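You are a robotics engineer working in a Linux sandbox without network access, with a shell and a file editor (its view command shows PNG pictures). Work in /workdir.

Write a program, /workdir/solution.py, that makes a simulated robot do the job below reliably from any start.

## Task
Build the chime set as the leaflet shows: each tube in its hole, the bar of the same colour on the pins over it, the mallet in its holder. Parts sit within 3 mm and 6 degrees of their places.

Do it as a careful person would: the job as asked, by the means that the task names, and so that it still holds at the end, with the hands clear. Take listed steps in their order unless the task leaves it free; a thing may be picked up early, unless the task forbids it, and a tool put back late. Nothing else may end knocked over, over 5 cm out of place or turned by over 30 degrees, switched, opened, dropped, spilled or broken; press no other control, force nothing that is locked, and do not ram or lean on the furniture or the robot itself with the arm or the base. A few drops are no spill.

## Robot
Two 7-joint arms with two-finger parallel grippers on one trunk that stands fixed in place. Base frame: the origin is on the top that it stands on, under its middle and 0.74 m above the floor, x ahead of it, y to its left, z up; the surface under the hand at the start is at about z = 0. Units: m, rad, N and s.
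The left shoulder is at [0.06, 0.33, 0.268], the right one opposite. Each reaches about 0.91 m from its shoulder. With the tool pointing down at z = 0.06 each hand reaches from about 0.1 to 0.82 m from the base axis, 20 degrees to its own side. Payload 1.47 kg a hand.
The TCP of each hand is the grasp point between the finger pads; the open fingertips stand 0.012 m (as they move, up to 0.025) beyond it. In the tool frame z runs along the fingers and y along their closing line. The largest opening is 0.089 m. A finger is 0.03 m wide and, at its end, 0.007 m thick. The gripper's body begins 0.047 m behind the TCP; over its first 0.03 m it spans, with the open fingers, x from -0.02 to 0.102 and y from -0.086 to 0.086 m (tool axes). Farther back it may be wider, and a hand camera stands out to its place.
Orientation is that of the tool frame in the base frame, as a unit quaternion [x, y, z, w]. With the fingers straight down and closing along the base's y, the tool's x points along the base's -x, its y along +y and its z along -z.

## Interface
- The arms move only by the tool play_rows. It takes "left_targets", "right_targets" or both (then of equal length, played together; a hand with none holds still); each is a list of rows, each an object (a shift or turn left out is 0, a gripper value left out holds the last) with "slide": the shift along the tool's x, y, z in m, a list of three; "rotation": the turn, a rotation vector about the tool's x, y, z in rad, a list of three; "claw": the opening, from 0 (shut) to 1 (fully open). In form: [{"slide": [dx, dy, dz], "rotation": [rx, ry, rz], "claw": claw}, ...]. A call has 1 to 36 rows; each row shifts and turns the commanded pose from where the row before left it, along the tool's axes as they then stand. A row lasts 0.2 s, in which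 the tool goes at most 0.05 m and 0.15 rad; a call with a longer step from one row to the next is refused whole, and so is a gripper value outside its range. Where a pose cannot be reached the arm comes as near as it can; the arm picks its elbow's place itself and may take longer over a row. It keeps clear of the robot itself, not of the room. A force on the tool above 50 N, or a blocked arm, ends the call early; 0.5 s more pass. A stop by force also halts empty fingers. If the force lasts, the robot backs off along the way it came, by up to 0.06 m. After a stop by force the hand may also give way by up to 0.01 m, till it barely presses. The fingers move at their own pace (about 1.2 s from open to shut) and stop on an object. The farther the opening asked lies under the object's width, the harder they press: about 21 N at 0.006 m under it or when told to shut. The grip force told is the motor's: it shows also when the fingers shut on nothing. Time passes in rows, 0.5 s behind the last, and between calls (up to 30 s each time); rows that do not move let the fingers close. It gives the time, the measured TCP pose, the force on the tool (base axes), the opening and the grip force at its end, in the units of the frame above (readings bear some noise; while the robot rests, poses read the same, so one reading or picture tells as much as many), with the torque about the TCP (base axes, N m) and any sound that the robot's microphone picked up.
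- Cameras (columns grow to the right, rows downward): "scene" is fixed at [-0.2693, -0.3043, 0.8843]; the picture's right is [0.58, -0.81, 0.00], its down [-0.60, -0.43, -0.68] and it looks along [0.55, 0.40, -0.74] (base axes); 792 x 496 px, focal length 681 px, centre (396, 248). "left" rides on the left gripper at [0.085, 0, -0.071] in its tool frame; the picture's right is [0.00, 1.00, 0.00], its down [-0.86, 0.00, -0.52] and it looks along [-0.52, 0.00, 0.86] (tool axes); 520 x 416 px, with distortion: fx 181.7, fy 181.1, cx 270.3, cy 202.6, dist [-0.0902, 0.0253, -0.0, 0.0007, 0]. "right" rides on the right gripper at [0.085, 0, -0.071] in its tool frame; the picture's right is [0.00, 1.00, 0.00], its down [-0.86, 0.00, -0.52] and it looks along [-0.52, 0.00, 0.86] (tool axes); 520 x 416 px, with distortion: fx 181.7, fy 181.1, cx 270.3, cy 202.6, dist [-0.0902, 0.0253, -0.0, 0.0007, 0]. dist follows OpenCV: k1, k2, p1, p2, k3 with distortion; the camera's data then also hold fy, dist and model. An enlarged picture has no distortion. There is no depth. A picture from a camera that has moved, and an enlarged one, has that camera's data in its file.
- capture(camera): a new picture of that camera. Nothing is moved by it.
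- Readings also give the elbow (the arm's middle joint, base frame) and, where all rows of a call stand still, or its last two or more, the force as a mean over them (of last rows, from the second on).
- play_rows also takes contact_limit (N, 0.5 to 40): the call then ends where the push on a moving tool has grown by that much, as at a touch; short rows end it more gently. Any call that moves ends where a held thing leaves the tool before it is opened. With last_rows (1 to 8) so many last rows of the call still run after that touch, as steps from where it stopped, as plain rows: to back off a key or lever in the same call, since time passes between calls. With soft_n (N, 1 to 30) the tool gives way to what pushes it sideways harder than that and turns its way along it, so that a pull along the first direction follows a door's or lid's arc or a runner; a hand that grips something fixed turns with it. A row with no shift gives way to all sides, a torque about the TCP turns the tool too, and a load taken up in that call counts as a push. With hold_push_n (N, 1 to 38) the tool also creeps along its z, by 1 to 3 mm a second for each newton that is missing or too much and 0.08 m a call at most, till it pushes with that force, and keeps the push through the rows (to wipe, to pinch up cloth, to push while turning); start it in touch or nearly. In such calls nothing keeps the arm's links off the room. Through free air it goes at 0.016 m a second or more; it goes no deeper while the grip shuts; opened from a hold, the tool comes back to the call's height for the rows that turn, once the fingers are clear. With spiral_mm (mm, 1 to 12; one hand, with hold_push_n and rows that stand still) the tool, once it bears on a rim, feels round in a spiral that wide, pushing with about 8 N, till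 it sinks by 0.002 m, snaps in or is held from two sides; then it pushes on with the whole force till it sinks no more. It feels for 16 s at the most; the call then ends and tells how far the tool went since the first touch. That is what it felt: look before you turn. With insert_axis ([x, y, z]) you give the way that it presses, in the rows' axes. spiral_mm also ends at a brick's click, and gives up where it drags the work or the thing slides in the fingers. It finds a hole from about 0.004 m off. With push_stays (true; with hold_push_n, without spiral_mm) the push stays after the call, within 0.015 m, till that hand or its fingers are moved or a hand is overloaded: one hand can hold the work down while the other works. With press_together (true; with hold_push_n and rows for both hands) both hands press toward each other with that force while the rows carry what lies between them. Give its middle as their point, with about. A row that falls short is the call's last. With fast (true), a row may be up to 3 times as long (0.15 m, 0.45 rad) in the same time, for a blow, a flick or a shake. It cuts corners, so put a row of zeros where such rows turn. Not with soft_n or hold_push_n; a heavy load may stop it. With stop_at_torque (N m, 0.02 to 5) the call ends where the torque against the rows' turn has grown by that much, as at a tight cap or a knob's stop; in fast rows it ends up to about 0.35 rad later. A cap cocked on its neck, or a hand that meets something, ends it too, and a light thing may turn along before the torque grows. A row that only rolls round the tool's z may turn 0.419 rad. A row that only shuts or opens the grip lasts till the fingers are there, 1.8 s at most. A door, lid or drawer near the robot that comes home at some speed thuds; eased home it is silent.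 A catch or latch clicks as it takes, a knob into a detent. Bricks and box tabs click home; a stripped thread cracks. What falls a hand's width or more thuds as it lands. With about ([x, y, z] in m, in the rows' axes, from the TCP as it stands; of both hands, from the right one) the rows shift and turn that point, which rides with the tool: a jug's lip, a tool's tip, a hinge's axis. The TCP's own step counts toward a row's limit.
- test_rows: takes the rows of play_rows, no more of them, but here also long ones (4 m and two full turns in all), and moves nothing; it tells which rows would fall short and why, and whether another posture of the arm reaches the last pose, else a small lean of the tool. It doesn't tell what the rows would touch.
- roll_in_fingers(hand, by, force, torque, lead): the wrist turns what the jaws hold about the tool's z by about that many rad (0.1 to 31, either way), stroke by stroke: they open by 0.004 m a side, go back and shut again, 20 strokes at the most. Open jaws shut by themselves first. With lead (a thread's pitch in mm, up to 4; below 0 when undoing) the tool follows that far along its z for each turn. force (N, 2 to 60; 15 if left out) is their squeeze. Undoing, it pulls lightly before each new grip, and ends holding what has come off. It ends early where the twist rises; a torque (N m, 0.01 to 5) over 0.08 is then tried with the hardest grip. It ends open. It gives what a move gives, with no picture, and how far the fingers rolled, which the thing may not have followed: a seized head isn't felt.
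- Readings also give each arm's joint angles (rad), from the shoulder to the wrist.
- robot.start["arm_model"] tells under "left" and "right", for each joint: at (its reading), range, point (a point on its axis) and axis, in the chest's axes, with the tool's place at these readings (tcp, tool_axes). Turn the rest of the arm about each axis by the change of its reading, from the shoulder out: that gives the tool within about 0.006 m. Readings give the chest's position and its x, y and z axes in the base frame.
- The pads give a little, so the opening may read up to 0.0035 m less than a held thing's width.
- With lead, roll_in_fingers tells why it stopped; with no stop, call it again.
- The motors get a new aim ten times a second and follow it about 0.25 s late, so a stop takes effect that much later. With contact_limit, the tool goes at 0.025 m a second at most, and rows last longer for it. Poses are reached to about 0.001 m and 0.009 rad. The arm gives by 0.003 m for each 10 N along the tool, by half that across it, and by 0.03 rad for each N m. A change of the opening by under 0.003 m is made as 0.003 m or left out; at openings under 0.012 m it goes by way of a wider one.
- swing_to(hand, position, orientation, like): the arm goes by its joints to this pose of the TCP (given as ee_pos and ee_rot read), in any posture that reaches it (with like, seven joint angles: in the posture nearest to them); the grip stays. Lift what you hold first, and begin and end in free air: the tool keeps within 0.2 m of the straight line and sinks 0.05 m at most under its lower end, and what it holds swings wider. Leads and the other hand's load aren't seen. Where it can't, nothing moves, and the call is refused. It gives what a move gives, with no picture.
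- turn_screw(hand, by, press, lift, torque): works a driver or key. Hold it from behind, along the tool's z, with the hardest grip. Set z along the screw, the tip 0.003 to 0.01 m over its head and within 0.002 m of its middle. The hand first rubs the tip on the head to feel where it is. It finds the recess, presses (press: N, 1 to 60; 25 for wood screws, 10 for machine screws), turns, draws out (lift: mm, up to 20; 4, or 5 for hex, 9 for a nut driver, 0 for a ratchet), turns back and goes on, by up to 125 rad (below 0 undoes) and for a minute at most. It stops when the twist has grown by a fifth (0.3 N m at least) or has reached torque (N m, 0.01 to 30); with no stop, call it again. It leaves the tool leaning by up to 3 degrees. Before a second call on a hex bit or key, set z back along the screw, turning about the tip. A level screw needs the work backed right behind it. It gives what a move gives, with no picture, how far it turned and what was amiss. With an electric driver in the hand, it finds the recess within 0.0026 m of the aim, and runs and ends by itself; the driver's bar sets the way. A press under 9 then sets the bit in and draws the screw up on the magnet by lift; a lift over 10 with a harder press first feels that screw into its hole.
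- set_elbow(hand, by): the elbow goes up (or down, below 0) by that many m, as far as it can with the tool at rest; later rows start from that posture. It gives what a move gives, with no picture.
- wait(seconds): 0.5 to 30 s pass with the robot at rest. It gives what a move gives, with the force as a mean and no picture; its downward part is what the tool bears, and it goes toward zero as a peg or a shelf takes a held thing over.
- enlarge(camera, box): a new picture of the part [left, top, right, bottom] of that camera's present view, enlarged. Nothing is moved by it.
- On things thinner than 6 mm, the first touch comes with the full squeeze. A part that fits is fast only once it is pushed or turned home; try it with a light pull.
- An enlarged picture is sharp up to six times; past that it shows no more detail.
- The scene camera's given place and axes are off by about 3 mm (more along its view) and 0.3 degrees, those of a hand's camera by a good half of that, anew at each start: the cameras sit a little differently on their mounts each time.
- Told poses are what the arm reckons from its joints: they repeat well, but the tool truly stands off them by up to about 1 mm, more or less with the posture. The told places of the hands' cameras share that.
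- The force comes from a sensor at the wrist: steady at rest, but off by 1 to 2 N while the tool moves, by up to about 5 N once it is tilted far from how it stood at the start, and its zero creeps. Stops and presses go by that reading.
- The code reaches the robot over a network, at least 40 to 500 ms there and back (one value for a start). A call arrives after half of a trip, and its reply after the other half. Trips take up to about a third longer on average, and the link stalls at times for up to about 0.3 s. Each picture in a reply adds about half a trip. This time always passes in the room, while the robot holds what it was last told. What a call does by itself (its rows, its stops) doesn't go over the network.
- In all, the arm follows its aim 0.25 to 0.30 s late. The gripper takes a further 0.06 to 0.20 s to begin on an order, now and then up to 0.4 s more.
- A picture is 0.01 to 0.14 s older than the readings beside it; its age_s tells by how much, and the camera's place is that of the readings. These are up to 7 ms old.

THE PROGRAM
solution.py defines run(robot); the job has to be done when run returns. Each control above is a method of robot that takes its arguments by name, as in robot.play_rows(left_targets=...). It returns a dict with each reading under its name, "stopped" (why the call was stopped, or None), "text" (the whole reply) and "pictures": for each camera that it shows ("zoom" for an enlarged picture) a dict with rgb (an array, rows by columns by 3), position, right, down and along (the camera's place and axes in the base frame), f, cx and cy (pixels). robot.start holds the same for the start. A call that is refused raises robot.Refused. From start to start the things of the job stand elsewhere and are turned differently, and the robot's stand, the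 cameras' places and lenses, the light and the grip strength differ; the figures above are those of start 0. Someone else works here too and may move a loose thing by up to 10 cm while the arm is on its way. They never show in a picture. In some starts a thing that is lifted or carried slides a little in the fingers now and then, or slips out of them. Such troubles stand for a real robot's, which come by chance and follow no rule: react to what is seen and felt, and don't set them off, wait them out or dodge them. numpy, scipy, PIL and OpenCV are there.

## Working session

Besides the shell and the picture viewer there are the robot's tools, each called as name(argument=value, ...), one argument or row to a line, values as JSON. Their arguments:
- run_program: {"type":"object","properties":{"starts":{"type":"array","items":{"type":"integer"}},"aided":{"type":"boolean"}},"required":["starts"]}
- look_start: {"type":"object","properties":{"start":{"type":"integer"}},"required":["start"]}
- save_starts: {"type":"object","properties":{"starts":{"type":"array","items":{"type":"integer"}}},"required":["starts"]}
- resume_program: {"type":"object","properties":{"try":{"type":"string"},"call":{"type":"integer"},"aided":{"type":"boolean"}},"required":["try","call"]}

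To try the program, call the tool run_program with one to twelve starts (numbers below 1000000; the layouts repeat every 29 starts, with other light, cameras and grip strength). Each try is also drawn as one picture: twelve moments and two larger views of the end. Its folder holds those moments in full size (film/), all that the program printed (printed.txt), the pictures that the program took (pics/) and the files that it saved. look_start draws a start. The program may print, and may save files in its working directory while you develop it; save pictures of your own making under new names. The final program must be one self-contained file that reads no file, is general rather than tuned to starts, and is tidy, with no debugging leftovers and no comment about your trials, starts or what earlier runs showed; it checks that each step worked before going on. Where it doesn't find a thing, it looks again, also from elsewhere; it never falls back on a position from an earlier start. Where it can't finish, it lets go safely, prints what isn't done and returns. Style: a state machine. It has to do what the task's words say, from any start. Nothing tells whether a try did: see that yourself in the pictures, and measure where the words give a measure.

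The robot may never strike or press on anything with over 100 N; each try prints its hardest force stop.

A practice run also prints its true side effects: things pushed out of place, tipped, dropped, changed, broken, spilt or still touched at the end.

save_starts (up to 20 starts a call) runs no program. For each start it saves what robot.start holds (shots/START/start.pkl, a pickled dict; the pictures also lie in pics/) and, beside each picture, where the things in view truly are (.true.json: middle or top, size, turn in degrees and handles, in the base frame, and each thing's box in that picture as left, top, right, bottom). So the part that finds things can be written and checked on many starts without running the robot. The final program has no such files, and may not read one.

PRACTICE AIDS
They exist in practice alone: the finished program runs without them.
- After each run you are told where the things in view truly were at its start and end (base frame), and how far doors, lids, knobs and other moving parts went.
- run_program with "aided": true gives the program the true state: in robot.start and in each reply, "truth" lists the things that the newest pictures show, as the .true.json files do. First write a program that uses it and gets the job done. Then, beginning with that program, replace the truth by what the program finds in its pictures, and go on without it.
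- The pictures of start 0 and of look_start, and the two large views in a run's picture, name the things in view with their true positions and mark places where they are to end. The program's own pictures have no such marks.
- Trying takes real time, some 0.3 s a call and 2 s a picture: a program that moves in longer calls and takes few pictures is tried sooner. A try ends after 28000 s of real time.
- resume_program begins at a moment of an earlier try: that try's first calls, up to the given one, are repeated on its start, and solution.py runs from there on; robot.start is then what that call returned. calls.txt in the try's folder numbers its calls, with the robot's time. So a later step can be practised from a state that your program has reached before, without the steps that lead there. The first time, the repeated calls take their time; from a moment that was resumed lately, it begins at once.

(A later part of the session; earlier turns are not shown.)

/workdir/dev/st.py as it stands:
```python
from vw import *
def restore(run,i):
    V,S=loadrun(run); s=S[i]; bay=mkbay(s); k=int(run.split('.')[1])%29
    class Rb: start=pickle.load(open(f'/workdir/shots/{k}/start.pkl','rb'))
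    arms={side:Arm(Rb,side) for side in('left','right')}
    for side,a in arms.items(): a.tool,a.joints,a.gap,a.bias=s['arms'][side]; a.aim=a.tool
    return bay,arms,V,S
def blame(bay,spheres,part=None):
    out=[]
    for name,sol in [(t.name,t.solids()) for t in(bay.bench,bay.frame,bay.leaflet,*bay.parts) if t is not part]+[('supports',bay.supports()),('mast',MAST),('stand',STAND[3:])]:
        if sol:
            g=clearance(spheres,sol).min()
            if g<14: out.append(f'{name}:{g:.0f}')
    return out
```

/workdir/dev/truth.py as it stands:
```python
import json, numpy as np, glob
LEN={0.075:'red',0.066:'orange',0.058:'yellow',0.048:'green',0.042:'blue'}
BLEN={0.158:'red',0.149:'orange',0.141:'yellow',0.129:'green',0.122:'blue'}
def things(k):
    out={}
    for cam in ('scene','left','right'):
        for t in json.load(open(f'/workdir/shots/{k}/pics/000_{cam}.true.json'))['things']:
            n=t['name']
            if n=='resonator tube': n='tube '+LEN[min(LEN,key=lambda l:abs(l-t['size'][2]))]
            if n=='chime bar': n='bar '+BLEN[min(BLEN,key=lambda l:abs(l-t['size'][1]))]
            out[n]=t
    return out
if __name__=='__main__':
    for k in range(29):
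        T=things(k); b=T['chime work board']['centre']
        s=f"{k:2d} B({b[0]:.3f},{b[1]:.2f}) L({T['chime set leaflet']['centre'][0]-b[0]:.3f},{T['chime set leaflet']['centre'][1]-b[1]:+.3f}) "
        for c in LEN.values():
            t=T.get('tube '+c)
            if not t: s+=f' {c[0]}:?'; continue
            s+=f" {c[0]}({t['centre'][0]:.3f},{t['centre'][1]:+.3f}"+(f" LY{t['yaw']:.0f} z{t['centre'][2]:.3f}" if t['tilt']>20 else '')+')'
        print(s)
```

```bash
cd /workdir; cat src/e_planner.py
```

```text
# ---------------------------------------------------------------- planning

Grip = namedtuple("Grip", "tool held width opening cost")
Goal = namedtuple("Goal", "kind tool rise cost")
Plan = namedtuple("Plan", "arm grip route kind")
SEAT, STAND_UP, LAY_DOWN = "seat", "stand up", "lay down"
RESTING, LOOSE = (10, 10, 0.3, 0.7, 0.7, 10), (10,) * 6
FOUND, SURE = 0.6, 0.8
HOVER, HEADROOM, RELEASE_PLAY, MAX_LEAN = 60, 16, 8, np.radians(58)


@functools.cache
def hand_balls(gap):
    return balls(hand_body(gap) + WRIST)


def backed(tool, length):
    return shifted(tool, -length * tool[:3, 2])


def alike(a, b):
    return distance(a, b) < 20 and np.trace(a[:3, :3].T @ b[:3, :3]) > 2.85


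def grips_at(part, point, approach, closing, width, depth, cost):
    """Grips with a point of the part depth behind the fingertips; a leaning hand has it near the pads' low edge."""
    across = np.cross(closing, approach)
    rotation = np.column_stack([across, closing, approach])
    tool = pose(apply(part.pose, point) - rotation @ (-8 * across[2], 0, fingertip(width) - depth), rotation)
    cost += 2 * lean(tool) + 4 * abs(closing[2])
    return [Grip(tool, inverse(tool) @ part.pose, width, min(width + play, FULL_OPENING), cost + extra)
            for play, extra in ((12, 0), (7, 0.8))]


def round_grips(part, along, radius, depth, cost):
    """The grips across a round part at a point of its axis, with the closing line about level."""
    axis = part.pose[:3, 2]
    level = unit(np.cross(axis, Z if abs(axis[2]) < 0.99 else X))
    grips = []
    for spin in np.radians(np.arange(0, 360, 15)):
        closing = turn(spin * axis) @ level
        for slant in np.radians(np.arange(-180, 180, 7.5 if abs(axis[2]) < 0.7 else 15)):
            approach = turn(slant * closing) @ -axis
            if abs(closing[2]) < 0.3 and -approach[2] > np.cos(MAX_LEAN):
                grips += grips_at(part, along * Z, approach, closing, 2 * radius, depth, cost)
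    return grips


def grips_for(part):
    along, across, axis = part.pose[:3, :3].T
    if isinstance(part, Mallet):
        return round_grips(part, 0, BALL_RADIUS, 16 if axis[2] > 0.7 else 7, 0)
    grips = []
    if isinstance(part, Bar):
        for sense, slant, roll, depth in itertools.product(
                (1, -1), (0, 0.25, -0.25, 0.5, -0.5), (0, 0.12, -0.12, 0.24, -0.24), (5, 3.4, 1.9)):
            leaning = turn(roll * along) @ turn(slant * across)
            grips += grips_at(part, part.foot / 2, leaning @ -axis, sense * leaning @ across,
                              BAR_WIDTH, depth + 7 * abs(roll), 0.7 * (5 - depth) + 2 * abs(slant) + 4 * abs(roll))
        return grips
    if axis[2] > -0.5:
        grips += round_grips(part, -COLLAR_HEIGHT / 2, COLLAR_RADIUS, 8, 0)
    if axis[2] < 0.5:
        grips += round_grips(part, 9 - part.length, TUBE_RADIUS, 6, 0.8)
    if abs(axis[2]) < 0.3:
        for sense, slant in itertools.product((1, -1), (0, 0.2, -0.2, 0.4, -0.4, 0.6, -0.6)):
            grips += grips_at(part, part.foot / 2, turn(slant * axis) @ unit(axis * axis[2] - Z), sense * axis,
                              part.length, 7, 1.0)
    return grips


def crossings(start, goal, change):
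    """Ways from one pose to another by a change of yaw, pitch and roll, the low and short ones first."""
    first, count = tool_angles(start), int(np.abs(change).max() // 1.2) + 1
    for extra, aisle, slanted in itertools.product((0, 30, 70, 120, 180), (None, 260, 225), (False, True)):
        height = max(start[2, 3], goal[2, 3]) + extra
        if extra and height > 420 or slanted and not 0.1 < max(lean(start), lean(goal)) < 1.3:
            continue
        ends = [shifted(end, (end[:3, 2] / end[2, 2] if slanted else Z) * (height - end[2, 3])) for end in (start, goal)]
        a, b = (np.array([aisle, end[1, 3], height]) if aisle else end[:3, 3] for end in ends)
        crossing = [tool_pose(a + (b - a) * k / count, *(first + change * k / count)) for k in range(count + 1)]
        yield [ends[0], *crossing, ends[1], goal]


def swing_line(start, end, step):
    return np.linspace(start, end, int(np.abs(end - start).max() / step) + 2)[1:]


class Bay:
    """Knows where things are, and finds grips, goals and ways that keep clear of them."""

    def __init__(self):
        self.bench, self.frame, self.leaflet = Bench(), Frame(), Leaflet()
        self.tubes, self.bars, self.mallet = [Tube(n) for n in NOTES], [Bar(n) for n in NOTES], Mallet()
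        self.parts = [*self.tubes, *self.bars, self.mallet]
        self.lying_place = None

    def solids(self, but=None):
        return [s for thing in (self.bench, self.frame, self.leaflet, *self.parts) if thing is not but
                for s in thing.solids()]

    def supports(self):
        return placed(self.bench.pose, self.bench.supports)

    def floor(self, point):
        """The height of the deck, the rack, the board or the table under a point."""
        if (np.abs(apply(inverse(self.frame.pose), point)[:2]) < (62, 130)).all():
            return DECK_TOP
        x, y, _ = apply(inverse(self.bench.pose), point)
        if abs(x) < 45 and 160 < y < 376:
            return RACK_TOP
        return BOARD_TOP if abs(x) < 100 and -404 < y < 386 else 0

    def trials(self, eye, patch, part, rests):
        """The resting poses in which the part would show its colour on the line from the eye to the patch."""
        trials = []
        for (at, shifts), floor in itertools.product(rests, (0, BOARD_TOP, RACK_TOP, DECK_TOP)):
            mark = apply(at, part.mark)
            place = eye + (patch - eye) * (mark[2] + floor - eye[2]) / (patch[2] - eye[2])
            if self.floor(place) == floor:
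                trials.append((shifted(at, place - mark), shifts))
        return trials

    def identify(self, view, part, patch):
        """The best fit of the part at rest where a patch of its colour shows."""
        others, rests, matches = self.solids(part) + STAND, part.rests(), []
        for some in (rests[:1], rests[1:]):
            matches.append(recognise([view], part, self.trials(view.eye, patch, part, some), RESTING, others))
            if matches[-1].quality > SURE:
                break
        return best_of(matches)

    def candidates(self, view, part, centre, reach):
        """Poses in which a wide picture may show the part, the likeliest first."""
        coloured = [s for thing in (self.leaflet, *self.parts) if thing is not part for s in thing.solids(4)]
        points = patches(view, part.hues, centre * (1, 1, 0) + 15 * Z, reach)
        found = []
        for patch in points[~hidden(view.eye, points, coloured + self.bench.solids() + view.blinds)][:6]:
            found.append(self.identify(view, part, patch))
            if found[-1].quality > SURE:
                break
        return [match.pose for match in sorted(found, key=lambda match: -match.quality)[:3] if match.quality > 0.4]

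    def seat(self, part):
        return self.frame.pose @ part.seat

    def move_frame(self, at):
        """Takes a new measure of the frame's pose; what is seated in it goes along."""
        for part in filter(self.seated, self.parts):
            part.pose = at @ inverse(self.frame.pose) @ part.pose
        self.frame.pose = at

    def seated(self, part, proud=0):
        if part.pose is None:
            return False
        off = inverse(self.seat(part)) @ part.pose
        aligned = abs(off[0, 0]) > np.cos(0.06) and off[2, 2] > 0.9 if isinstance(part, Bar) else off[2, 2] > np.cos(0.1)
        return np.hypot(*off[:2, 3]) < part.play and -2.5 < off[2, 3] < 2.5 + proud and aligned

    def lift(self, part, tool):
        """The way out of a grip: up until the part is free of any hole, stand or pins, then back."""
        foot = apply(part.pose, part.foot)
        rim = DECK_TOP + (PIN_TOP if isinstance(part, Bar) else HOLDER[2])
        x, y, _ = apply(inverse(self.frame.pose), foot)
        if abs(x) > 68 or not -161 < y < 137 or foot[2] < RACK_TOP:
            rim = Bench.stand_top if isinstance(part, Mallet) else 0
        free = shifted(tool, Z * (8 + (max(rim - foot[2], 0) if part.pose[2, 2] > 0.9 else 0)))
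        return [free, backed(free, 30)]

    def room(self, spheres, tools, part):
        """For each tool pose the gap between the balls and the things about; -1 if they touch the bench top."""
        spheres = carried(spheres, tools)
        return np.where(clearance(spheres, self.supports(), 2).min(1) > 0.5,
                        clearance(spheres, self.solids(part) + STAND, 10).min(1), -1)

    def follow(self, arm, joints, waypoints, part=None):
        """The joints after a move, or None if it is out of reach or takes a link too near to a thing."""
        followed = arm.follow(joints, waypoints)
        if followed is not None and clearance(followed[1], self.solids(part) + self.supports() + MAST).min() > 6:
            return followed[0]
        return None

    def routes(self, arm, joints, start, goal, spheres, part=None):
        """Free ways to the goal, each with the joints at its end."""
        obstacles = self.solids(part) + self.supports() + STAND
        margin = min(12, clearance(carried(spheres, [start, goal]), obstacles).min() - 1.5)
        for change in arm.turns(joints, start, goal):
            misses = 0
            for waypoints in crossings(start, goal, change):
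                end = self.follow(arm, joints, [start] + waypoints, part)
                misses += end is None
                if misses >= 6:
                    break
                path = between([start] + waypoints, 12, 0.08)
                if end is not None and clearance(carried(spheres, path), obstacles).min() > margin:
                    yield waypoints, end

    def free_swing(self, arm, start, end):
        """How far an arm gets from one posture straight toward another while it stays well clear of things."""
        line = swing_line(start, end, 0.05)
        tools, links = map(np.array, zip(*map(arm.posture, [arm.joints, *line])))
        obstacles = self.solids() + self.supports()
        gaps = np.minimum(clearance(links, obstacles + MAST).min(1),
                          clearance(carried(hand_balls(round(arm.gap)), tools), obstacles + STAND).min(1))
        margins = np.minimum(gaps[0] - 1 + 15 * np.abs(line - arm.joints).max(1), 25)
        free = (gaps[1:] > margins) & (np.abs(tools[1:, :3, 3] - (320, 0, 320)) < (220, 600, 300)).all(1)
        return [start, *line[free.cumprod() > 0]][-1]

    def unwinding(self, arm):
        """Postures by which an arm can swing back to its parking posture: two random trees grow till they meet."""
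        trees, aim = ([[arm.joints]], [[PARKED_JOINTS]]), PARKED_JOINTS
        for k in range(400):
            for tree in trees[::(-1) ** k]:
                branch = min(tree, key=lambda branch: np.abs(branch[-1] - aim).sum())
                aim = self.free_swing(arm, branch[-1], aim)
                tree.append(branch + [aim])
            if np.allclose(trees[0][-1][-1], trees[1][-1][-1]):
                break
            low, high = np.sort([arm.joints, PARKED_JOINTS], 0)
            aim = np.random.uniform(low - 0.8, high + 0.8).clip(*arm.range.T)
        else:
            return []
        (start, *rest), postures = trees[0][-1] + trees[1][-1][-2::-1], []
        while rest:
            far = next(k for k in reversed(range(len(rest)))
                       if k == 0 or np.allclose(self.free_swing(arm, start, rest[k]), rest[k]))
            postures += list(swing_line(start, rest[far], 0.5))
            start, *rest = rest[far:]
        return postures

    def spots(self, part):
        """Level, free places on the board where a tube can be set down, the roomiest first."""
        places = apply(self.bench.pose, grid(35, 70, 105) + (0, -265, BOARD_TOP))
        room = clearance(np.column_stack([places + 30 * Z, np.zeros(len(places))]), self.solids(part) + STAND, 150)
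        return [places[k] for k in np.argsort(-room)[:6] if room[k] > 45]

    def goals(self, arm, part, kind, grip):
        """Tool poses that put a part, held in this grip, onto its seat or onto a free spot; the best first."""
        held = inverse(grip.held)
        if kind == LAY_DOWN:
            place, rise = self.lying_place, HEADROOM
            sideways = (place[:3, :3] @ held[:3, :3])[:, 2]
            axis = place[:3, 2]
            spin = turn_between(unit(sideways - axis * (axis @ sideways)), unit(axis * axis[2] - Z))
            tools = [pose(place[:3, 3], spin @ place[:3, :3]) @ held]
        else:
            places = [self.seat(part)] if kind == SEAT else [pose(spot - part.foot) for spot in self.spots(part)]
            rise = HEADROOM + (part.travel if kind == SEAT else 0)
            spins = np.radians(np.arange(0, 360, 180 if isinstance(part, Bar) else 15 if kind == SEAT else 30))
            if isinstance(part, Bar):
                spins = spins[[int((grip.tool @ grip.held)[:3, 0] @ places[0][:3, 0] < 0)]]
            else:
                spins = spins - tool_angles(held)[0]
            tools = [place @ pose((0, 0, 0), turn(spin * Z)) @ held for place in places for spin in spins]
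        tools = [tool for tool in tools if lean(tool) < MAX_LEAN + 0.1]
        spheres = np.vstack([hand_balls(grip.width), hand_balls(grip.width + RELEASE_PLAY)])
        goals = []
        for short in (0, 2, 4, 6) if kind == SEAT else (0,):
            if not tools:
                break
            gaps = self.room(spheres, [shifted(tool, short * Z) for tool in tools], part)
            for tool, gap in zip(tools, gaps):
                yaw = tool_angles(tool)[0]
                cost = 0.3 * abs(arm.twist(tool) - arm.twist(grip.tool)) + 0.1 * (short - gap) + arm.effort(tool)
                if gap > 1:
                    goals.append(Goal(kind, shifted(tool, short * Z), rise - short,
                                      cost + 2 * (kind == SEAT) * abs(np.sin(yaw))))
            tools = [tool for tool, gap in zip(tools, gaps) if gap <= 1]
        return sorted(goals, key=lambda goal: goal.cost)

    def carries(self, arm, joints, start, part, grip, goals, ways=1):
        """The goals that the loaded hand can get to, each with up to so many ways."""
        hand = hand_balls(grip.width)
        loaded = np.vstack([hand, balls(placed(grip.held, part.body), 5)])
        for goal in goals:
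            above = shifted(goal.tool, goal.rise * Z)
            if self.room(hand, between([above, goal.tool], 8, 1) + [backed(goal.tool, HOVER)], part).min() < 1:
                continue
            routes = itertools.islice(self.routes(arm, joints, start, above, loaded, part), ways + 1)
            down_and_away = [above, goal.tool, backed(goal.tool, HOVER)]
            yield from itertools.islice(((goal, route) for route, end in routes
                                         if self.follow(arm, end, down_and_away, part) is not None), ways)

    def free_grips(self, part):
        """The grips in which the open hand touches nothing; tight ones cost more."""
        grips, free = grips_for(part), []
        for opening in {grip.opening for grip in grips}:
            some = [grip for grip in grips if grip.opening == opening]
            gaps = self.room(hand_balls(opening), [grip.tool for grip in some], part)
            free += [grip._replace(cost=grip.cost + 2.5 * (1 - gap / 10) ** 2)
                     for grip, gap in zip(some, gaps) if gap > 1]
        return free

    def pick(self, arms, part, kind, allows):
        """The best arm, grip and way there from which the part can be put to a goal of this kind."""
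        options = [(grip.cost + arm.effort(grip.tool) + 0.6 * arm.parked()
                    + 3 * sum(alike(snag, grip.tool) for snag in part.snags), arm, grip)
                   for grip in self.free_grips(part) for arm in arms]
        refused, failures = [], 0
        for _, arm, grip in sorted(options, key=lambda option: option[0]):
            if len(refused) > 12 or failures > 80:
                break
            if sum(a is arm and alike(tool, grip.tool) for a, tool in refused) > 1:
                continue
            if kind != LAY_DOWN and grip.held[2, 2] > -np.cos(MAX_LEAN + 0.1):
                continue
            hover, lift = backed(grip.tool, HOVER), self.lift(part, grip.tool)
            if self.room(hand_balls(grip.opening), between([hover, grip.tool, *lift], 6, 1), part).min() < 1:
                continue
            goals = self.goals(arm, part, kind, grip)
            ways = self.routes(arm, arm.joints, arm.tool, hover, hand_balls(max(grip.opening, round(arm.gap)))) if goals else ()
            for route, joints in itertools.islice(ways, 1):
                joints = self.follow(arm, joints, [hover, grip.tool, *lift], part)
                carries = () if joints is None else self.carries(arm, joints, lift[-1], part, grip, goals[:12])
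                for goal, onward in itertools.islice(carries, 2):
                    if allows(arm, [*route, grip.tool, *lift, *onward, goal.tool]):
                        return Plan(arm, grip, route, kind)
                    refused.append((arm, grip.tool))
            failures += bool(goals)
        return None

    def find_lying_place(self, arms, part, allows):
        """A pose in which the tube, once laid there, can be taken with a leaning hand and stood up."""
        actual = part.pose
        try:
            for spot, angle in itertools.product(self.spots(part), np.radians((-90, -135, 180, 135, 90, -45, 45, 0))):
                part.pose = part.lying(spot, heading(angle))
                plan = self.pick(arms, part, STAND_UP, allows)
                if plan and self.room(hand_balls(plan.grip.opening + 20), [backed(plan.grip.tool, 6)], part)[0] >= 10:
                    return part.pose
        finally:
            part.pose = actual
        return None

    def plan(self, arms, part, allows):
        """How to take a part: straight to its seat if that can be done, else by way of a better pose."""
        plan = self.pick(arms, part, SEAT, allows) if part.pose[2, 2] > 0.9 or not isinstance(part, Tube) else None
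        if plan is None and isinstance(part, Tube):
            plan = self.pick(arms, part, STAND_UP, allows)
            if plan is None:
                self.lying_place = self.find_lying_place(arms, part, allows)
                plan = self.lying_place is not None and self.pick(arms, part, LAY_DOWN, allows)
        return plan
```

```bash
cd /workdir; cat src/f_job.py
```

```text
# ---------------------------------------------------------------- the job

# Places to look from: the arm, the tool's place in the bench's axes, and its yaw in degrees.
LOOKOUTS = (("right", (-10, -230, 330), 180), ("left", (-10, 270, 330), 180), ("right", (-10, -20, 330), 180),
            ("right", (-10, -380, 330), 180), ("left", (-10, 130, 300), 90), ("right", (-10, -170, 300), -90),
            ("right", (0, -150, 300), 90), ("left", (-10, 400, 300), 135))
STILL = (1.5, 1.5, 0.5, 0.05, 0.05, 0.2)
MOST_TRIES, MOST_ENTRIES = 10, 8


def surroundings(thing, at, margin):
    """Points that span the thing at a pose, with a margin."""
    spheres = balls(placed(at, thing.body), 6)
    return (spheres[:, None, :3] + grid(1, 1, 1, 1) * (spheres[:, 3:, None] + margin)).reshape(-1, 3)


def strayed(part, a, b):
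    """The most by which an end of the part differs between two poses."""
    ends = np.array([X, -X]) * part.length / 2 if isinstance(part, Bar) else np.array([np.zeros(3), part.foot])
    return np.linalg.norm(apply(a, ends) - apply(b, ends), axis=1).max()


class Job:
    """The state machine: each state is a method that returns the next state."""

    def __init__(self, robot):
        self.robot, self.bay = robot, Bay()
        self.arms = {side: Arm(robot, side) for side in ("left", "right")}
        self.arm = self.part = self.plan = self.grip = self.goal = None
        self.entries = self.checks = 0

    def run(self):
        state = self.find_frame
        while state:
            state = state()

    # ------------------------------------------------------------ moving and looking

    def cross(self, arm, goal):
        """Takes an empty hand to a pose by a free way."""
        if distance(arm.tool, goal) < 5 and np.allclose(arm.tool[:3, :3], goal[:3, :3], atol=0.05):
            return True
        routes = self.bay.routes(arm, arm.joints, arm.tool, goal, hand_balls(round(arm.gap)))
        for route, _ in itertools.islice(routes, 6):
            if arm.allows(route):
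                return not arm.move(route)
        return False

    def travel(self, arm, goal):
        """Crosses to a pose; an arm that is too wound up for that first swings back to its parking posture."""
        if not self.cross(arm, goal):
            return self.unwind(arm) and self.cross(arm, goal)
        arm.raise_elbow()
        return True

    def unwind(self, arm):
        if np.abs(arm.joints - PARKED_JOINTS).max() < 0.3:
            return False
        any(self.cross(arm, shifted(arm.tool, rise * Z)) for rise in (150, 100, 50) if arm.tool[2, 3] + rise < 400)
        return any(arm.swing(self.bay.unwinding(arm)) and distance(arm.tool, arm.parking) < 60 for _ in range(4))

    def make_way(self, arm):
        """Parks the other arm."""
        return all(self.travel(other, other.parking) for other in self.arms.values() if other is not arm)

    def allows(self, arm, waypoints):
        return self.make_way(arm) and arm.allows(waypoints)

    def visit(self, arm, place, yaw):
        """Takes a hand to a place given in the bench's axes."""
        self.make_way(arm)
        return self.travel(arm, self.bay.bench.pose @ tool_pose(place, np.radians(yaw)))

    def locate(self, arm, part, guess, least=FOUND):
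        """Looks closely for a part near a guess, and notes its pose if it is there."""
        view = arm.look(surroundings(part, guess, 20))
        if view is None:
            return False
        others = self.bay.solids(part) + STAND
        match = recognise([view], part, [(guess, grid(2, 16, 16))], RESTING, others)
        if match.quality < SURE:
            loose = recognise([view], part, [(guess, grid(3, 12, 12, 12))], LOOSE, others)
            if loose.quality > match.quality + 0.1 and loose.pose[2, 3] > guess[2, 3] - 2:
                match = loose
        if match.quality > least:
            part.pose = match.pose
        return match.quality > least

    def scan(self, arm, parts):
        """Looks for missing parts from where the hand is: first in a wide picture, then closely."""
        bay, centre = self.bay, arm.tool[:3, 3] * (1, 1, 0)
        wide = arm.look(centre + grid(250, 250, 250))
        for part in parts:
            if part.tries and self.locate(arm, part, bay.seat(part), SURE):
                continue
            if part is bay.mallet and self.locate(arm, part, bay.bench.pose @ pose(Bench.stand + part.length * Z)):
                continue
            for guess in bay.candidates(wide, part, centre, 300):
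                match = bay.identify(arm.look(surroundings(part, guess, 20)) or wide, part, apply(guess, part.mark))
                if match.quality > FOUND:
                    part.pose = match.pose
                    break

    def search(self, parts, near):
        """Goes from lookout to lookout, the nearest first, until the parts are found."""
        near = apply(inverse(self.bay.bench.pose), near)
        for part in parts:
            part.pose = None
        for side, place, yaw in sorted(LOOKOUTS, key=lambda lookout: abs(lookout[1][1] - near[1]) + 2 * abs(180 - abs(lookout[2]))):
            missing = [part for part in parts if part.pose is None]
            if missing and self.visit(self.arms[side], place, yaw):
                self.scan(self.arms[side], missing)

    def calibrate(self, arm):
        """Looks at the level frame with the hand turned three ways, which gives its pose and the camera's bias."""
        frame = self.bay.frame
        slopes, values = [np.diag([0.02, 0.02, 1, 0.05, 0.05, 0.05, 50, 50, 50])], [np.zeros(9)]
        for yaw in (90, 135, 180):
            if not self.visit(arm, (0, 0, 200), arm.sign * yaw):
                continue
            view = arm.look(apply(frame.pose, grid(75, 75, 75)))
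            match = recognise([view], frame, [(frame.pose, grid(2, 16, 16))], (10, 10, 10, 2, 2, 2), [])
            if match.quality > FOUND:
                centre = match.pose[:3, 3]
                slopes += [np.hstack([np.diag([1, 1, 0]), -view.axes, np.cross(np.eye(3), centre - view.eye) @ view.axes]),
                           200 * np.hstack([np.diag([0, 0, 1]), np.zeros((3, 3)), -view.axes])]
                values += [centre - frame.pose[:3, 3], 200 * turn_vector(match.pose[:3, :3] @ frame.pose[:3, :3].T)]
        change = np.linalg.lstsq(np.vstack(slopes), np.concatenate(values), rcond=None)[0]
        frame.pose = pose(frame.pose[:3, 3] + change[:3] * (1, 1, 0), turn(change[2] * Z) @ frame.pose[:3, :3])
        arm.bias = arm.bias + change[3:]
        return len(values) >= 5

    def holds(self):
        return -5 < self.arm.gap - self.grip.width < 4

    def inspect(self, with_frame):
        """Measures how the part sits in the hand and, in the same picture, where the frame is."""
        arm, part, bay = self.arm, self.part, self.bay
        guess, axes = arm.tool @ self.grip.held, arm.tool[:3, :3]
        points = surroundings(part, guess, 8)
        if with_frame:
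            points = np.vstack([points, apply(bay.seat(part), part.foot + part.travel * Z) + grid(25, 25, 25)])
        view, others = arm.look(points), bay.solids(part)
        spread = (4, 1, 4, 5 if isinstance(part, Mallet) or abs(axes[2, 1]) > 0.1 else 1.5, 6, 1.5)
        match = recognise([view], part, [(guess, grid(1, 4, 1, 4) @ axes.T)], spread, others, axes)
        if match.quality < SURE:
            pinch = apply(arm.tool, (0, 0, fingertip(arm.gap) - 8))
            swings = [pose(pinch, turn(angle * axes[:, 1])) @ pose(-pinch) for angle in np.radians(np.arange(-40, 41, 4))]
            slid = recognise([view], part, [(swing @ guess, grid(2, 20, 0, 20) @ axes.T) for swing in swings], spread, others, axes)
            match = slid if slid.quality > match.quality + 0.1 else match
        if match.quality < 0.5:
            return False
        part.pose = match.pose
        self.grip = self.grip._replace(held=inverse(arm.tool) @ part.pose)
        if with_frame:
            match = fit([view], bay.frame, bay.frame.pose, STILL, 2.5, [s for p in bay.parts for s in p.solids(1)])
            if match.quality > FOUND:
                bay.move_frame(match.pose)
        return True

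    # ------------------------------------------------------------ states

    def find_frame(self):
        """Draws the hands back from the wall and looks for the frame and the leaflet behind it."""
        bay, left = self.bay, self.arms["left"]
        for arm in self.arms.values():
            arm.move([tool_pose((280, arm.tool[1, 3], 360))], gap=44)
        places = [(pose(cell + (280, 120, DECK_TOP)), grid(3, 45, 45)) for cell in grid(90, 90, 180)]
        for y in (left.tool[1, 3], 200, -50):
            lookout = tool_pose((280, y, 360))
            if not left.allows([lookout]) or left.move([lookout]):
                continue
            views = [arm.look(grid(500, 500, 500) + 500 * X) for arm in self.arms.values()]
            views.append(View(self.robot.capture(camera="scene")["pictures"]["scene"]))
            for view in views:
                match = recognise([view], bay.frame, places, (10, 10, 1, 0.1, 0.1, 3), [])
                if match.quality > SURE and match.seen > 100:
                    level = turn(turn_vector(match.pose[:3, :3])[2] * Z)
                    bay.bench.pose = pose(match.pose[:3, 3] * (1, 1, 0), level)
                    bay.frame.pose = shifted(bay.bench.pose, DECK_TOP * Z)
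                    behind = bay.bench.pose @ Bench.leaflet
                    trials = [(behind @ pose((0, 0, 0), turn(angle * Z)), grid(3, 15, 90)) for angle in (-0.04, 0, 0.04)]
                    match = best_of(recognise([view], bay.leaflet, trials, (5, 10, 1, 0.3, 0.3, 1), bay.frame.solids(8))
                                    for view in views)
                    bay.leaflet.pose = match.pose if match.quality > 0.5 else behind
                    return self.survey
        print("The frame was not found; nothing was built.")
        return None

    def survey(self):
        bay = self.bay
        for side, parts, y in (("left", bay.bars, 270), ("right", [bay.mallet, *bay.tubes], -230)):
            self.calibrate(self.arms[side])
            bay.bench.pose = shifted(bay.frame.pose, -DECK_TOP * Z)
            self.search(parts, apply(bay.bench.pose, y * Y))
        return self.choose

    def choose(self):
        """Takes up the next part of the leaflet's present step for which there is a way."""
        bay = self.bay
        tubes = [tube for tube in bay.tubes if not bay.seated(tube)]
        bars = [bar for bar, tube in zip(bay.bars, bay.tubes) if not bay.seated(bar) and tube not in tubes]
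        for step in (tubes, bars, [] if bay.seated(bay.mallet) else [bay.mallet]):
            step = [part for part in step if part.tries < MOST_TRIES]
            known = [part for part in step if part.pose is not None]
            for part in sorted(known, key=lambda part: (part.pose[2, 2] < 0.9, distance(part.pose, bay.frame.pose))):
                self.plan = bay.plan(list(self.arms.values()), part, self.allows)
                if self.plan:
                    self.arm, self.part, self.grip = self.plan.arm, part, self.plan.grip
                    part.tries += 1
                    return self.approach
            if step:
                for part in step:
                    part.tries += 3
                self.search(step, (known or [bay.frame])[0].pose[:3, 3])
                return self.choose
        return self.check

    def approach(self):
        """Goes to just above the part and looks at it again."""
        arm, part, planned = self.arm, self.part, self.part.pose
        if arm.move(self.plan.route, gap=self.grip.opening):
            return self.recover
        if not self.locate(arm, part, planned):
            part.snags += (self.grip.tool,)
            return self.recover
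        tool = part.pose @ inverse(self.grip.held)
        way = between([backed(tool, HOVER), tool], 6, 1)
        if strayed(part, planned, part.pose) > 8 or self.bay.room(hand_balls(self.grip.opening), way, part).min() < 0.3:
            return self.choose
        self.grip = self.grip._replace(tool=tool)
        return self.grasp

    def grasp(self):
        arm, tool = self.arm, self.grip.tool
        arm.move([backed(tool, 30)], step=15)
        touched = any(arm.move([backed(tool, back)], step=5, contact_limit=6) for back in (3, 0))
        if touched or arm.set_gap(0) or not self.holds():
            self.part.snags += (tool,)
            arm.set_gap(self.grip.opening)
            arm.move([backed(tool, HOVER)], step=12)
            return self.recover
        arm.move(self.bay.lift(self.part, tool), step=10)
        self.entries = 0
        return self.carry if self.holds() else self.recover

    def carry(self):
        """Takes the part to above its goal."""
        arm, part, bay = self.arm, self.part, self.bay
        grip = self.grip._replace(tool=arm.tool)
        part.pose = arm.tool @ grip.held
        goals = bay.goals(arm, part, self.plan.kind, grip)
        for goal, route in itertools.islice(bay.carries(arm, arm.joints, arm.tool, part, grip, goals, 3), 15):
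            if arm.allows(route + [goal.tool]):
                self.goal = goal
                arm.move(route + [shifted(route[-1], (goal.kind == SEAT) * part.sidestep * Y)], step=35)
                return self.align if self.holds() else self.recover
        return self.put_aside

    def align(self):
        """Corrects the goal for the way the part sits in the hand."""
        arm, part, bay, goal = self.arm, self.part, self.bay, self.goal
        self.entries += 1
        if self.entries > MOST_ENTRIES:
            return self.put_aside
        seating, held = goal.kind == SEAT, self.grip.held
        target = inverse(bay.frame.pose) @ goal.tool @ held
        beside = shifted(goal.tool, goal.rise * Z + seating * part.sidestep * Y)
        if distance(arm.tool, beside) > 3:
            arm.move([beside], step=15)
        if not self.holds():
            return self.recover
        if not self.inspect(seating):
            return self.align
        if strayed(part, held, self.grip.held) > 5:
            return self.carry
        self.goal = goal._replace(tool=bay.frame.pose @ target @ inverse(self.grip.held))
        return self.lower

    def lower(self):
        """Closes in on the mouth by the arm's readings, then feels the part down to its goal."""
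        arm, part, (kind, tool, rise, _) = self.arm, self.part, self.goal
        mouth = rise - HEADROOM
        arm.move([shifted(tool, (mouth + 10) * Z)], step=10)
        stopped = any(arm.move([shifted(tool, (mouth + height) * Z)], step=3, contact_limit=6) for height in (5, 2))
        unloaded = arm.force[2]
        if not stopped:
            heights = [*np.arange(mouth + 1, mouth - 5, -1), *np.arange(mouth - 6, 3, -4)] if mouth else []
            heights += [3, 2, 1, 0, -1] if mouth else [1, 0, -1, -2]
            arm.play([shifted(tool, height * Z) for height in heights], contact_limit=7)
        if not self.holds():
            return self.recover
        above = arm.tool[2, 3] - tool[2, 3]
        if above < 4 and (not isinstance(part, Bar) or not self.inspect(False) or self.bay.seated(part, part.travel - mouth + 2)):
            for _ in range(3):
                if arm.force[2] - unloaded > 1.2:
                    arm.move([shifted(arm.aim, Z)])
            part.pose = tool @ self.grip.held
            if kind == SEAT:
                part.pose[2, 3] = self.bay.seat(part)[2, 3]
            return self.nestle if part is self.bay.mallet else self.release
        arm.move([shifted(arm.tool, (rise - above) * Z)], step=8)
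        return self.align

    def nestle(self):
        """Leans the mallet on one side of its hole with its foot on that same side, where it stays nearly upright."""
        arm, side = self.arm, self.bay.frame.pose[:3, :3] @ unit(Y - X)
        ball = (arm.aim @ self.grip.held)[:3, 3]
        place = self.part.pose[:3, 3] * (1, 1, 0) + 2.8 * side + (ball[2] + 0.5) * Z
        arm.move([pose(place, turn(0.017 * np.cross(side, Z))) @ pose(-ball) @ arm.aim], step=1)
        return self.release

    def release(self):
        """Lets go, draws back and looks where the part has come to rest."""
        arm, part = self.arm, self.part
        for play in (2.5, RELEASE_PLAY):
            arm.set_gap(self.grip.width + play)
        arm.move([backed(arm.aim, HOVER)], step=15)
        arm.raise_elbow()
        return self.choose if self.locate(arm, part, part.pose) else self.recover

    def put_aside(self):
        """Sets a part that cannot be seated in this grip down on a free spot of the board."""
        arm, part, bay = self.arm, self.part, self.bay
        loaded = np.vstack([hand_balls(self.grip.width), balls(placed(self.grip.held, part.body), 5)])
        spheres = carried(loaded, [arm.tool])[0]
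        lowest = (spheres[:, 2] - spheres[:, 3]).min()
        centre = apply(arm.tool @ self.grip.held, part.foot / 2)
        for spot in bay.spots(part):
            above = shifted(arm.tool, spot - centre * (1, 1, 0) + (20 - lowest) * Z)
            route, _ = next(bay.routes(arm, arm.joints, arm.tool, above, loaded, part), (None, None))
            if route and arm.allows(route):
                arm.move(route)
                break
        arm.move([shifted(arm.tool, -40 * Z)], step=2, contact_limit=4)
        arm.set_gap(self.grip.width + RELEASE_PLAY)
        arm.move([backed(arm.tool, HOVER)], step=12)
        return self.recover

    def recover(self):
        """The part is not where it was thought to be: gets clear, and looks for it and the loose parts like it."""
        arm, bay = self.arm, self.bay
        near = arm.tool[:3, 3]
        self.part.pose = None
        if arm.gap < 20:
            arm.set_gap(30)
        self.search([self.part], near)
        return self.choose

    def check(self):
        """Looks the finished set over once more, and takes up again whatever is out of place."""
        bay, arm = self.bay, self.arm or self.arms["right"]
        self.checks += 1
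        if self.checks < 4 and self.visit(arm, (-10, -50, 310), 180):
            for part in (*bay.bars, bay.mallet):
                if bay.seated(part) and not (self.locate(arm, part, part.pose) and bay.seated(part)):
                    self.part = part
                    return self.recover
        return self.finish

    def finish(self):
        for arm in self.arms.values():
            self.travel(arm, arm.parking)
        undone = [part.name for part in self.bay.parts if not self.bay.seated(part)]
        print("Not in place: " + ", ".join(undone) + "." if undone else "The chime set is built.")


def run(robot):
    Job(robot).run()
```

```bash
cd /workdir; ls dev runs; cat dev/a1.py; echo -----; cat dev/debug.py; echo -----; cat dev/ed.py dev/sq.sh
```

```text
dev:
a1.py
base.py
collect1.py
d1.py
debug.py
ed.py
g1.py
g2.py
g3.py
h1.py
lib.py
mont.py
p1.py
r1.py
r2.py
r3.py
s1.py
s2.py
sm.sh
sq.sh
st.py
t1.py
t2.py
t3.py
t4.py
t5.py
t6.py
truth.py
v1.py
vis0.py
vw.py
x1.py
x2.py

runs:
003_start7
004_start0
005_start0
006_start0
007_start0
008_start0
009_start2
010_start0
011_start0
011_start1
012_start0
013_start1
013_start3
013_start4
013_start5
014_start0
014_start11
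014_start13
014_start15
014_start2
014_start6
014_start7
014_start9
015_start0
015_start1
015_start2
015_start3
015_start4
015_start5
015_start6
015_start7
016_start16
016_start19
016_start21
016_start23
016_start24
016_start25
016_start27
016_start28
from st import *
import truth
from scipy import ndimage
def tname(t):
    if t['name']=='resonator tube': return truth.LEN[min(truth.LEN,key=lambda l:abs(l-t['size'][2]))]+' tube'
    if t['name']=='chime bar': return truth.BLEN[min(truth.BLEN,key=lambda l:abs(l-t['size'][1]))]+' bar'
    return t['name'].replace('chime ','')
def middle(part,at): return apply(at,part.foot/2 if part.name!='mallet' else -76.6*Z)
def cases(ks=range(8)):
    for k in ks:
        V,R=loadrun(f'15.{k}')
        for i,r in enumerate(R):
            if len(r['views'])<4: continue
            T={tname(t):t for ts in r['truths'] for t in ts or []}
            if r['name'] not in T: continue
            bay=mkbay(r); off=(bay.bench.pose[:3,3]-1000*np.array(T['frame']['centre'])-(0,11.3,0))*(1,1,0) if 'frame' in T else 0
            yield f'{k}:{i}',V,r,bay,next(p for p in bay.parts if p.name==r['name']),T,off
def clouds(views,hues,centre,least,known):
    cells=(centre*(1,1,0)+88*Z+grid(4,180,220,88)).reshape(91,111,-1,3)
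    flat=cells.reshape(91,-1,3)
    excess=[np.maximum(tint(view.sample(flat,hues))*view.shows(flat)-least,0)+.01 for view in views]
    strength=ndimage.gaussian_filter(np.exp(np.log(excess).mean(0)).reshape(cells.shape[:3]),.7)
    some=strength>.04
    strength[some]*=clearance(np.column_stack([cells[some],np.zeros(some.sum())]),known)>0
    while strength.max()>.05:
        top=np.unravel_index(strength.argmax(),strength.shape)
        labels=ndimage.label(strength>max(.5*strength[top],.04))[0]; mine=labels==labels[top]
        if mine.sum()>8: yield cells[mine],strength[mine]**2
        strength[ndimage.binary_dilation(mine,iterations=3)]=0
def tumbled(part,cloud,weights):
    centre=np.average(cloud,0,weights)
    if isinstance(part,Tube):
        tilts=[(t,s) for t in range(0,181,15) for s in np.linspace(0,360,int(24*np.sin(np.radians(t)))+1,endpoint=False)]
        return [(pose(centre,Rotation.from_euler('yz',a,degrees=True).as_matrix())@pose(6*Z),grid(3,6,6,9)) for a in tilts]
    axis=np.linalg.eigh(np.cov(cloud.T,aweights=weights))[1][:,2]
    yaw,pitch=np.degrees([np.arctan2(axis[1],axis[0]),-np.arcsin(axis[2])])
    span=np.ptp(cloud@axis); slack=min(max(part.length-span,0)/2+12,60)
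    R0=Rotation.from_euler('yz',(pitch,yaw),degrees=True).as_matrix()
    out=[]
    if isinstance(part,Bar):
        for dp,roll in itertools.product((-4,0,4),range(-75,91,15)):
            R=Rotation.from_euler('xyz',(roll,pitch+dp,yaw),degrees=True).as_matrix()
            out.append((pose(centre,R)@pose(-part.foot/2),(grid(1,slack/5,2,4)*(5,3,3))@R0.T))
    else:
        for dy,dp,sense in itertools.product((-2,0,2),(-3,0,3),(90,-90)):
            R=Rotation.from_euler('yz',(pitch+dp+sense,yaw+dy),degrees=True).as_matrix()
            out.append((pose(centre,R)@pose(-part.mark),(grid(1,slack/3,2,3)*(3,2,2))@R0.T))
    return out
def anyhow(bay,views,part,centre):
    known=[s for t in bay.parts if t is not part and t.hues==part.hues for s in t.solids(6)]+bay.leaflet.solids(10)+bay.frame.solids()+bay.bench.solids(8)+placed(bay.bench.pose,bay.bench.supports[:2],-1)
    deck=apply(bay.frame.pose,grid(6,60,120))[None]
    least=np.percentile(np.concatenate([tint(v.sample(deck,part.hues))[v.shows(deck)] for v in views]),80)+.04
    if part is bay.mallet:
        least=.1; rim=[box((s*93,s*106),(-410,392),(0,20)) for s in(1,-1)]+[box((-106,106),(-410,-397),(0,20)),box((-900,900),(160,900),(0,60)),box((-75,75),(-145,145),(0,300)),box((170,900),(-900,900),(0,900))]
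        known+=placed(bay.bench.pose,rim)+[s for t in bay.parts if t is not part for s in t.solids(6)]
    others=bay.solids(part)+STAND; found=[]
    for cloud,w in itertools.islice(clouds(views,part.hues,centre,least,known),4):
        found.append(recognise(views,part,tumbled(part,cloud,w),LOOSE,others,count=12))
        if found[-1].quality>SURE: break
    return best_of(found),[round(float(m.quality),2) for m in found]
if __name__=='__main__':
    for tag,V,r,bay,part,T,off in cases([int(a) for a in sys.argv[2:]] or range(8)):
        if sys.argv[1] not in part.name: continue
        views=[mkview(V[r['views'][j][0]]) for j in (0,1,2,3)]
        t=time.time(); m,qs=anyhow(bay,views,part,r['near']); tr=T[part.name]; c=1000*np.array(tr['centre'])+off
        e=None if m.pose is None else (middle(part,m.pose)-c).round(1)
        ok=e is not None and np.linalg.norm(e)<3.5
        print(tag,f'{part.name:11s}',qs,'OK ' if ok else 'BAD',e,'tilt',tr['tilt'],None if m.pose is None else round(np.degrees(np.arccos(m.pose[2,2]))),'' if ok else (c-r['near']*(1,1,0)).round(),f'{time.time()-t:.0f}s')
-----


# ---- development only
import time as _time, pickle as _pickle
np.set_printoptions(precision=1, suppress=True, linewidth=200)
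_LOG = open('log.txt', 'w'); _VIEWS = []; _T0 = _time.time(); _NOW = [0.0]
class _TimeUp(BaseException): pass
def _log(*a):
    print(f'[{_time.time()-_T0:4.0f} {_NOW[0]:4.0f}]', *a, file=_LOG, flush=True)
    if _time.time() - _T0 > 2400 and a[0] != 'bias': raise _TimeUp
def _ang(t): return np.degrees(tool_angles(t)).round().astype(int)
def _pp(t): return 'None' if t is None else f'{t[:3,3]} z{t[:3,2]*57.3}' + (f' yaw{np.degrees(np.arctan2(t[1,0],t[0,0])):.1f}')
_read = Arm.read
def read(self, reply):
    _NOW[0] = reply['time_s']; return _read(self, reply)
Arm.read = read
_play = Arm.play
def play(self, rows, gap=None, **o):
    s = _play(self, rows, gap, **o)
    _log(f'    play {self.side} n{len(rows)} {o.get("contact_limit","")} -> {self.tool[:3,3]} {np.degrees(tool_angles(self.tool))} gap{self.gap:.1f} F{self.force} q{self.joints}', s or ''); return s
Arm.play = play
_allows = Arm.allows
def allows(self, w):
    r = _allows(self, w)
    if not r:
        try: t = self.robot.test_rows(**{self.side + "_targets": rows_along(between([self.aim] + w, 500, 1.5))})['text'][:300]
        except self.robot.Refused as e: t = str(e)[:200]
        _log('    NOT ALLOWED', self.side, w[-1][:3, 3], _ang(w[-1]), t.replace('\n', ' '))
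    return r
Arm.allows = allows
_raise = Arm.raise_elbow
def raise_elbow(self):
    q, t = self.joints, self.tool; _raise(self)
    if q is not self.joints: _log('    elbow', q, '->', self.joints, (self.tool - t)[:3, 3])
Arm.raise_elbow = raise_elbow
_look = Arm.look
def look(self, *a, **k):
    v = _look(self, *a, **k)
    if v is not None:
        v.number = len(_VIEWS); v.fits = []
        _VIEWS.append(dict(png=cv2.imencode('.png', np.clip(v.rgb + .5, 0, 255).astype(np.uint8))[1], fits=v.fits, tool=self.tool, gap=self.gap,
                           **{k: getattr(v, k) for k in ('eye', 'axes', 'focal', 'centre', 'distortion', 'size')}))
    return v
Arm.look = look
def _note(view, thing, m, start, spread, others):
    if hasattr(view, 'fits') and m.pose is not None: view.fits.append((thing.name, m.pose, m.quality, start, tuple(spread), [tuple(s) for s in others]))
    _log(f'    fit v{getattr(view,"number","-")} {thing.name} q{m.quality:.2f} n{m.seen} {_pp(m.pose)}', '' if m.pose is None or start is None else f'd{(m.pose-start)[:3,3]}')
_recognise, _fit, _depth = recognise, fit, [0]
def recognise(views, thing, trials, spread, others, *a, **k):
    view = views[0]; _depth[0] += 1; m = _recognise(views, thing, trials, spread, others, *a, **k); _depth[0] -= 1
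    if m.quality > 0.45 or len(trials) == 1 and spread != RESTING: _note(view, thing, m, trials[0][0] if len(trials) == 1 else None, spread, others)
    return m
def fit(views, thing, start, spread, reach, others, *a):
    view = views[0]; m = _fit(views, thing, start, spread, reach, others, *a)
    if not _depth[0]: _note(view, thing, m, start, spread, others)
    return m
_travel = Job.travel
def travel(self, arm, goal):
    r = _travel(self, arm, goal)
    if not r: _log('  NO TRAVEL', arm.side, arm.tool[:3, 3], _ang(arm.tool), arm.joints, '->', goal[:3, 3], _ang(goal))
    return r
Job.travel = travel
_plan = Bay.plan
def plan(self, arms, part, allows):
    t = _time.time(); p = _plan(self, arms, part, allows)
    if p: _log(f'  plan {part.name} {p.arm.side} {p.kind} at{p.grip.tool[:3,3]} {_ang(p.grip.tool)} w{p.grip.width:.0f}/{p.grip.opening:.0f} c{p.grip.cost:.1f} {_time.time()-t:.1f}s')
    else: _log(f'  NO PLAN {part.name} {_pp(part.pose)} {_time.time()-t:.1f}s')
    return p
Bay.plan = plan
def _run(self):
    state = self.find_frame; states = []
    try:
        while state:
            _log(state.__name__.upper(), self.part.name if self.part else '')
            if state.__name__ == 'lower': _log('  goal', self.goal.kind, self.goal.tool[:3, 3], np.degrees(tool_angles(self.goal.tool)), 'rise', self.goal.rise, 'held', _pp(self.grip.held))
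            if state.__name__ == 'choose':
                states.append(dict(poses={t.name: t.pose for t in (self.bay.bench, self.bay.frame, self.bay.leaflet, *self.bay.parts)}, arms={s: (a.tool, a.joints, a.gap, a.bias) for s, a in self.arms.items()}))
            state = state()
    except _TimeUp:
        print('practice time cap')
    finally:
        _log('bias', [(a.bias[:3], a.bias[3:] * 57.3) for a in self.arms.values()], 'frame', _pp(self.bay.frame.pose))
        _pickle.dump((_VIEWS, states), open('views.pkl', 'wb'))
Job.run = _run
-----
def edit(p,*pairs):
    p='/workdir/'+p; s=open(p).read()
    for a,b in pairs:
        assert s.count(a)>=1,(p,a)
        s=s.replace(a,b)
    open(p,'w').write(s)
def cut(p,start,end,new):
    p='/workdir/'+p; s=open(p).read(); a=s.index(start); b=s.index(end,a) if end else len(s); open(p,'w').write(s[:a]+new+s[b:])
#!/bin/sh
# like sm.sh but without uneventful picks; repeated NO TRAVEL lines are folded
/workdir/dev/sm.sh $1 | sed -E 's/approach grasp carry align lower!? release( e)? choose/OK/; s/ [0-9.]+s / /; s/x{4,}/xxxx/g; s/stopped in row [0-9]+ \([a-z ]+\): //g; s/; the commanded pose is now[^>]*//g' | grep -vE "seat at.* OKx*$" | awk '/NO TRAVEL|NO PLAN/{k=substr($0,13,50); if (k in seen) next; seen[k]=1} {print}'
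```

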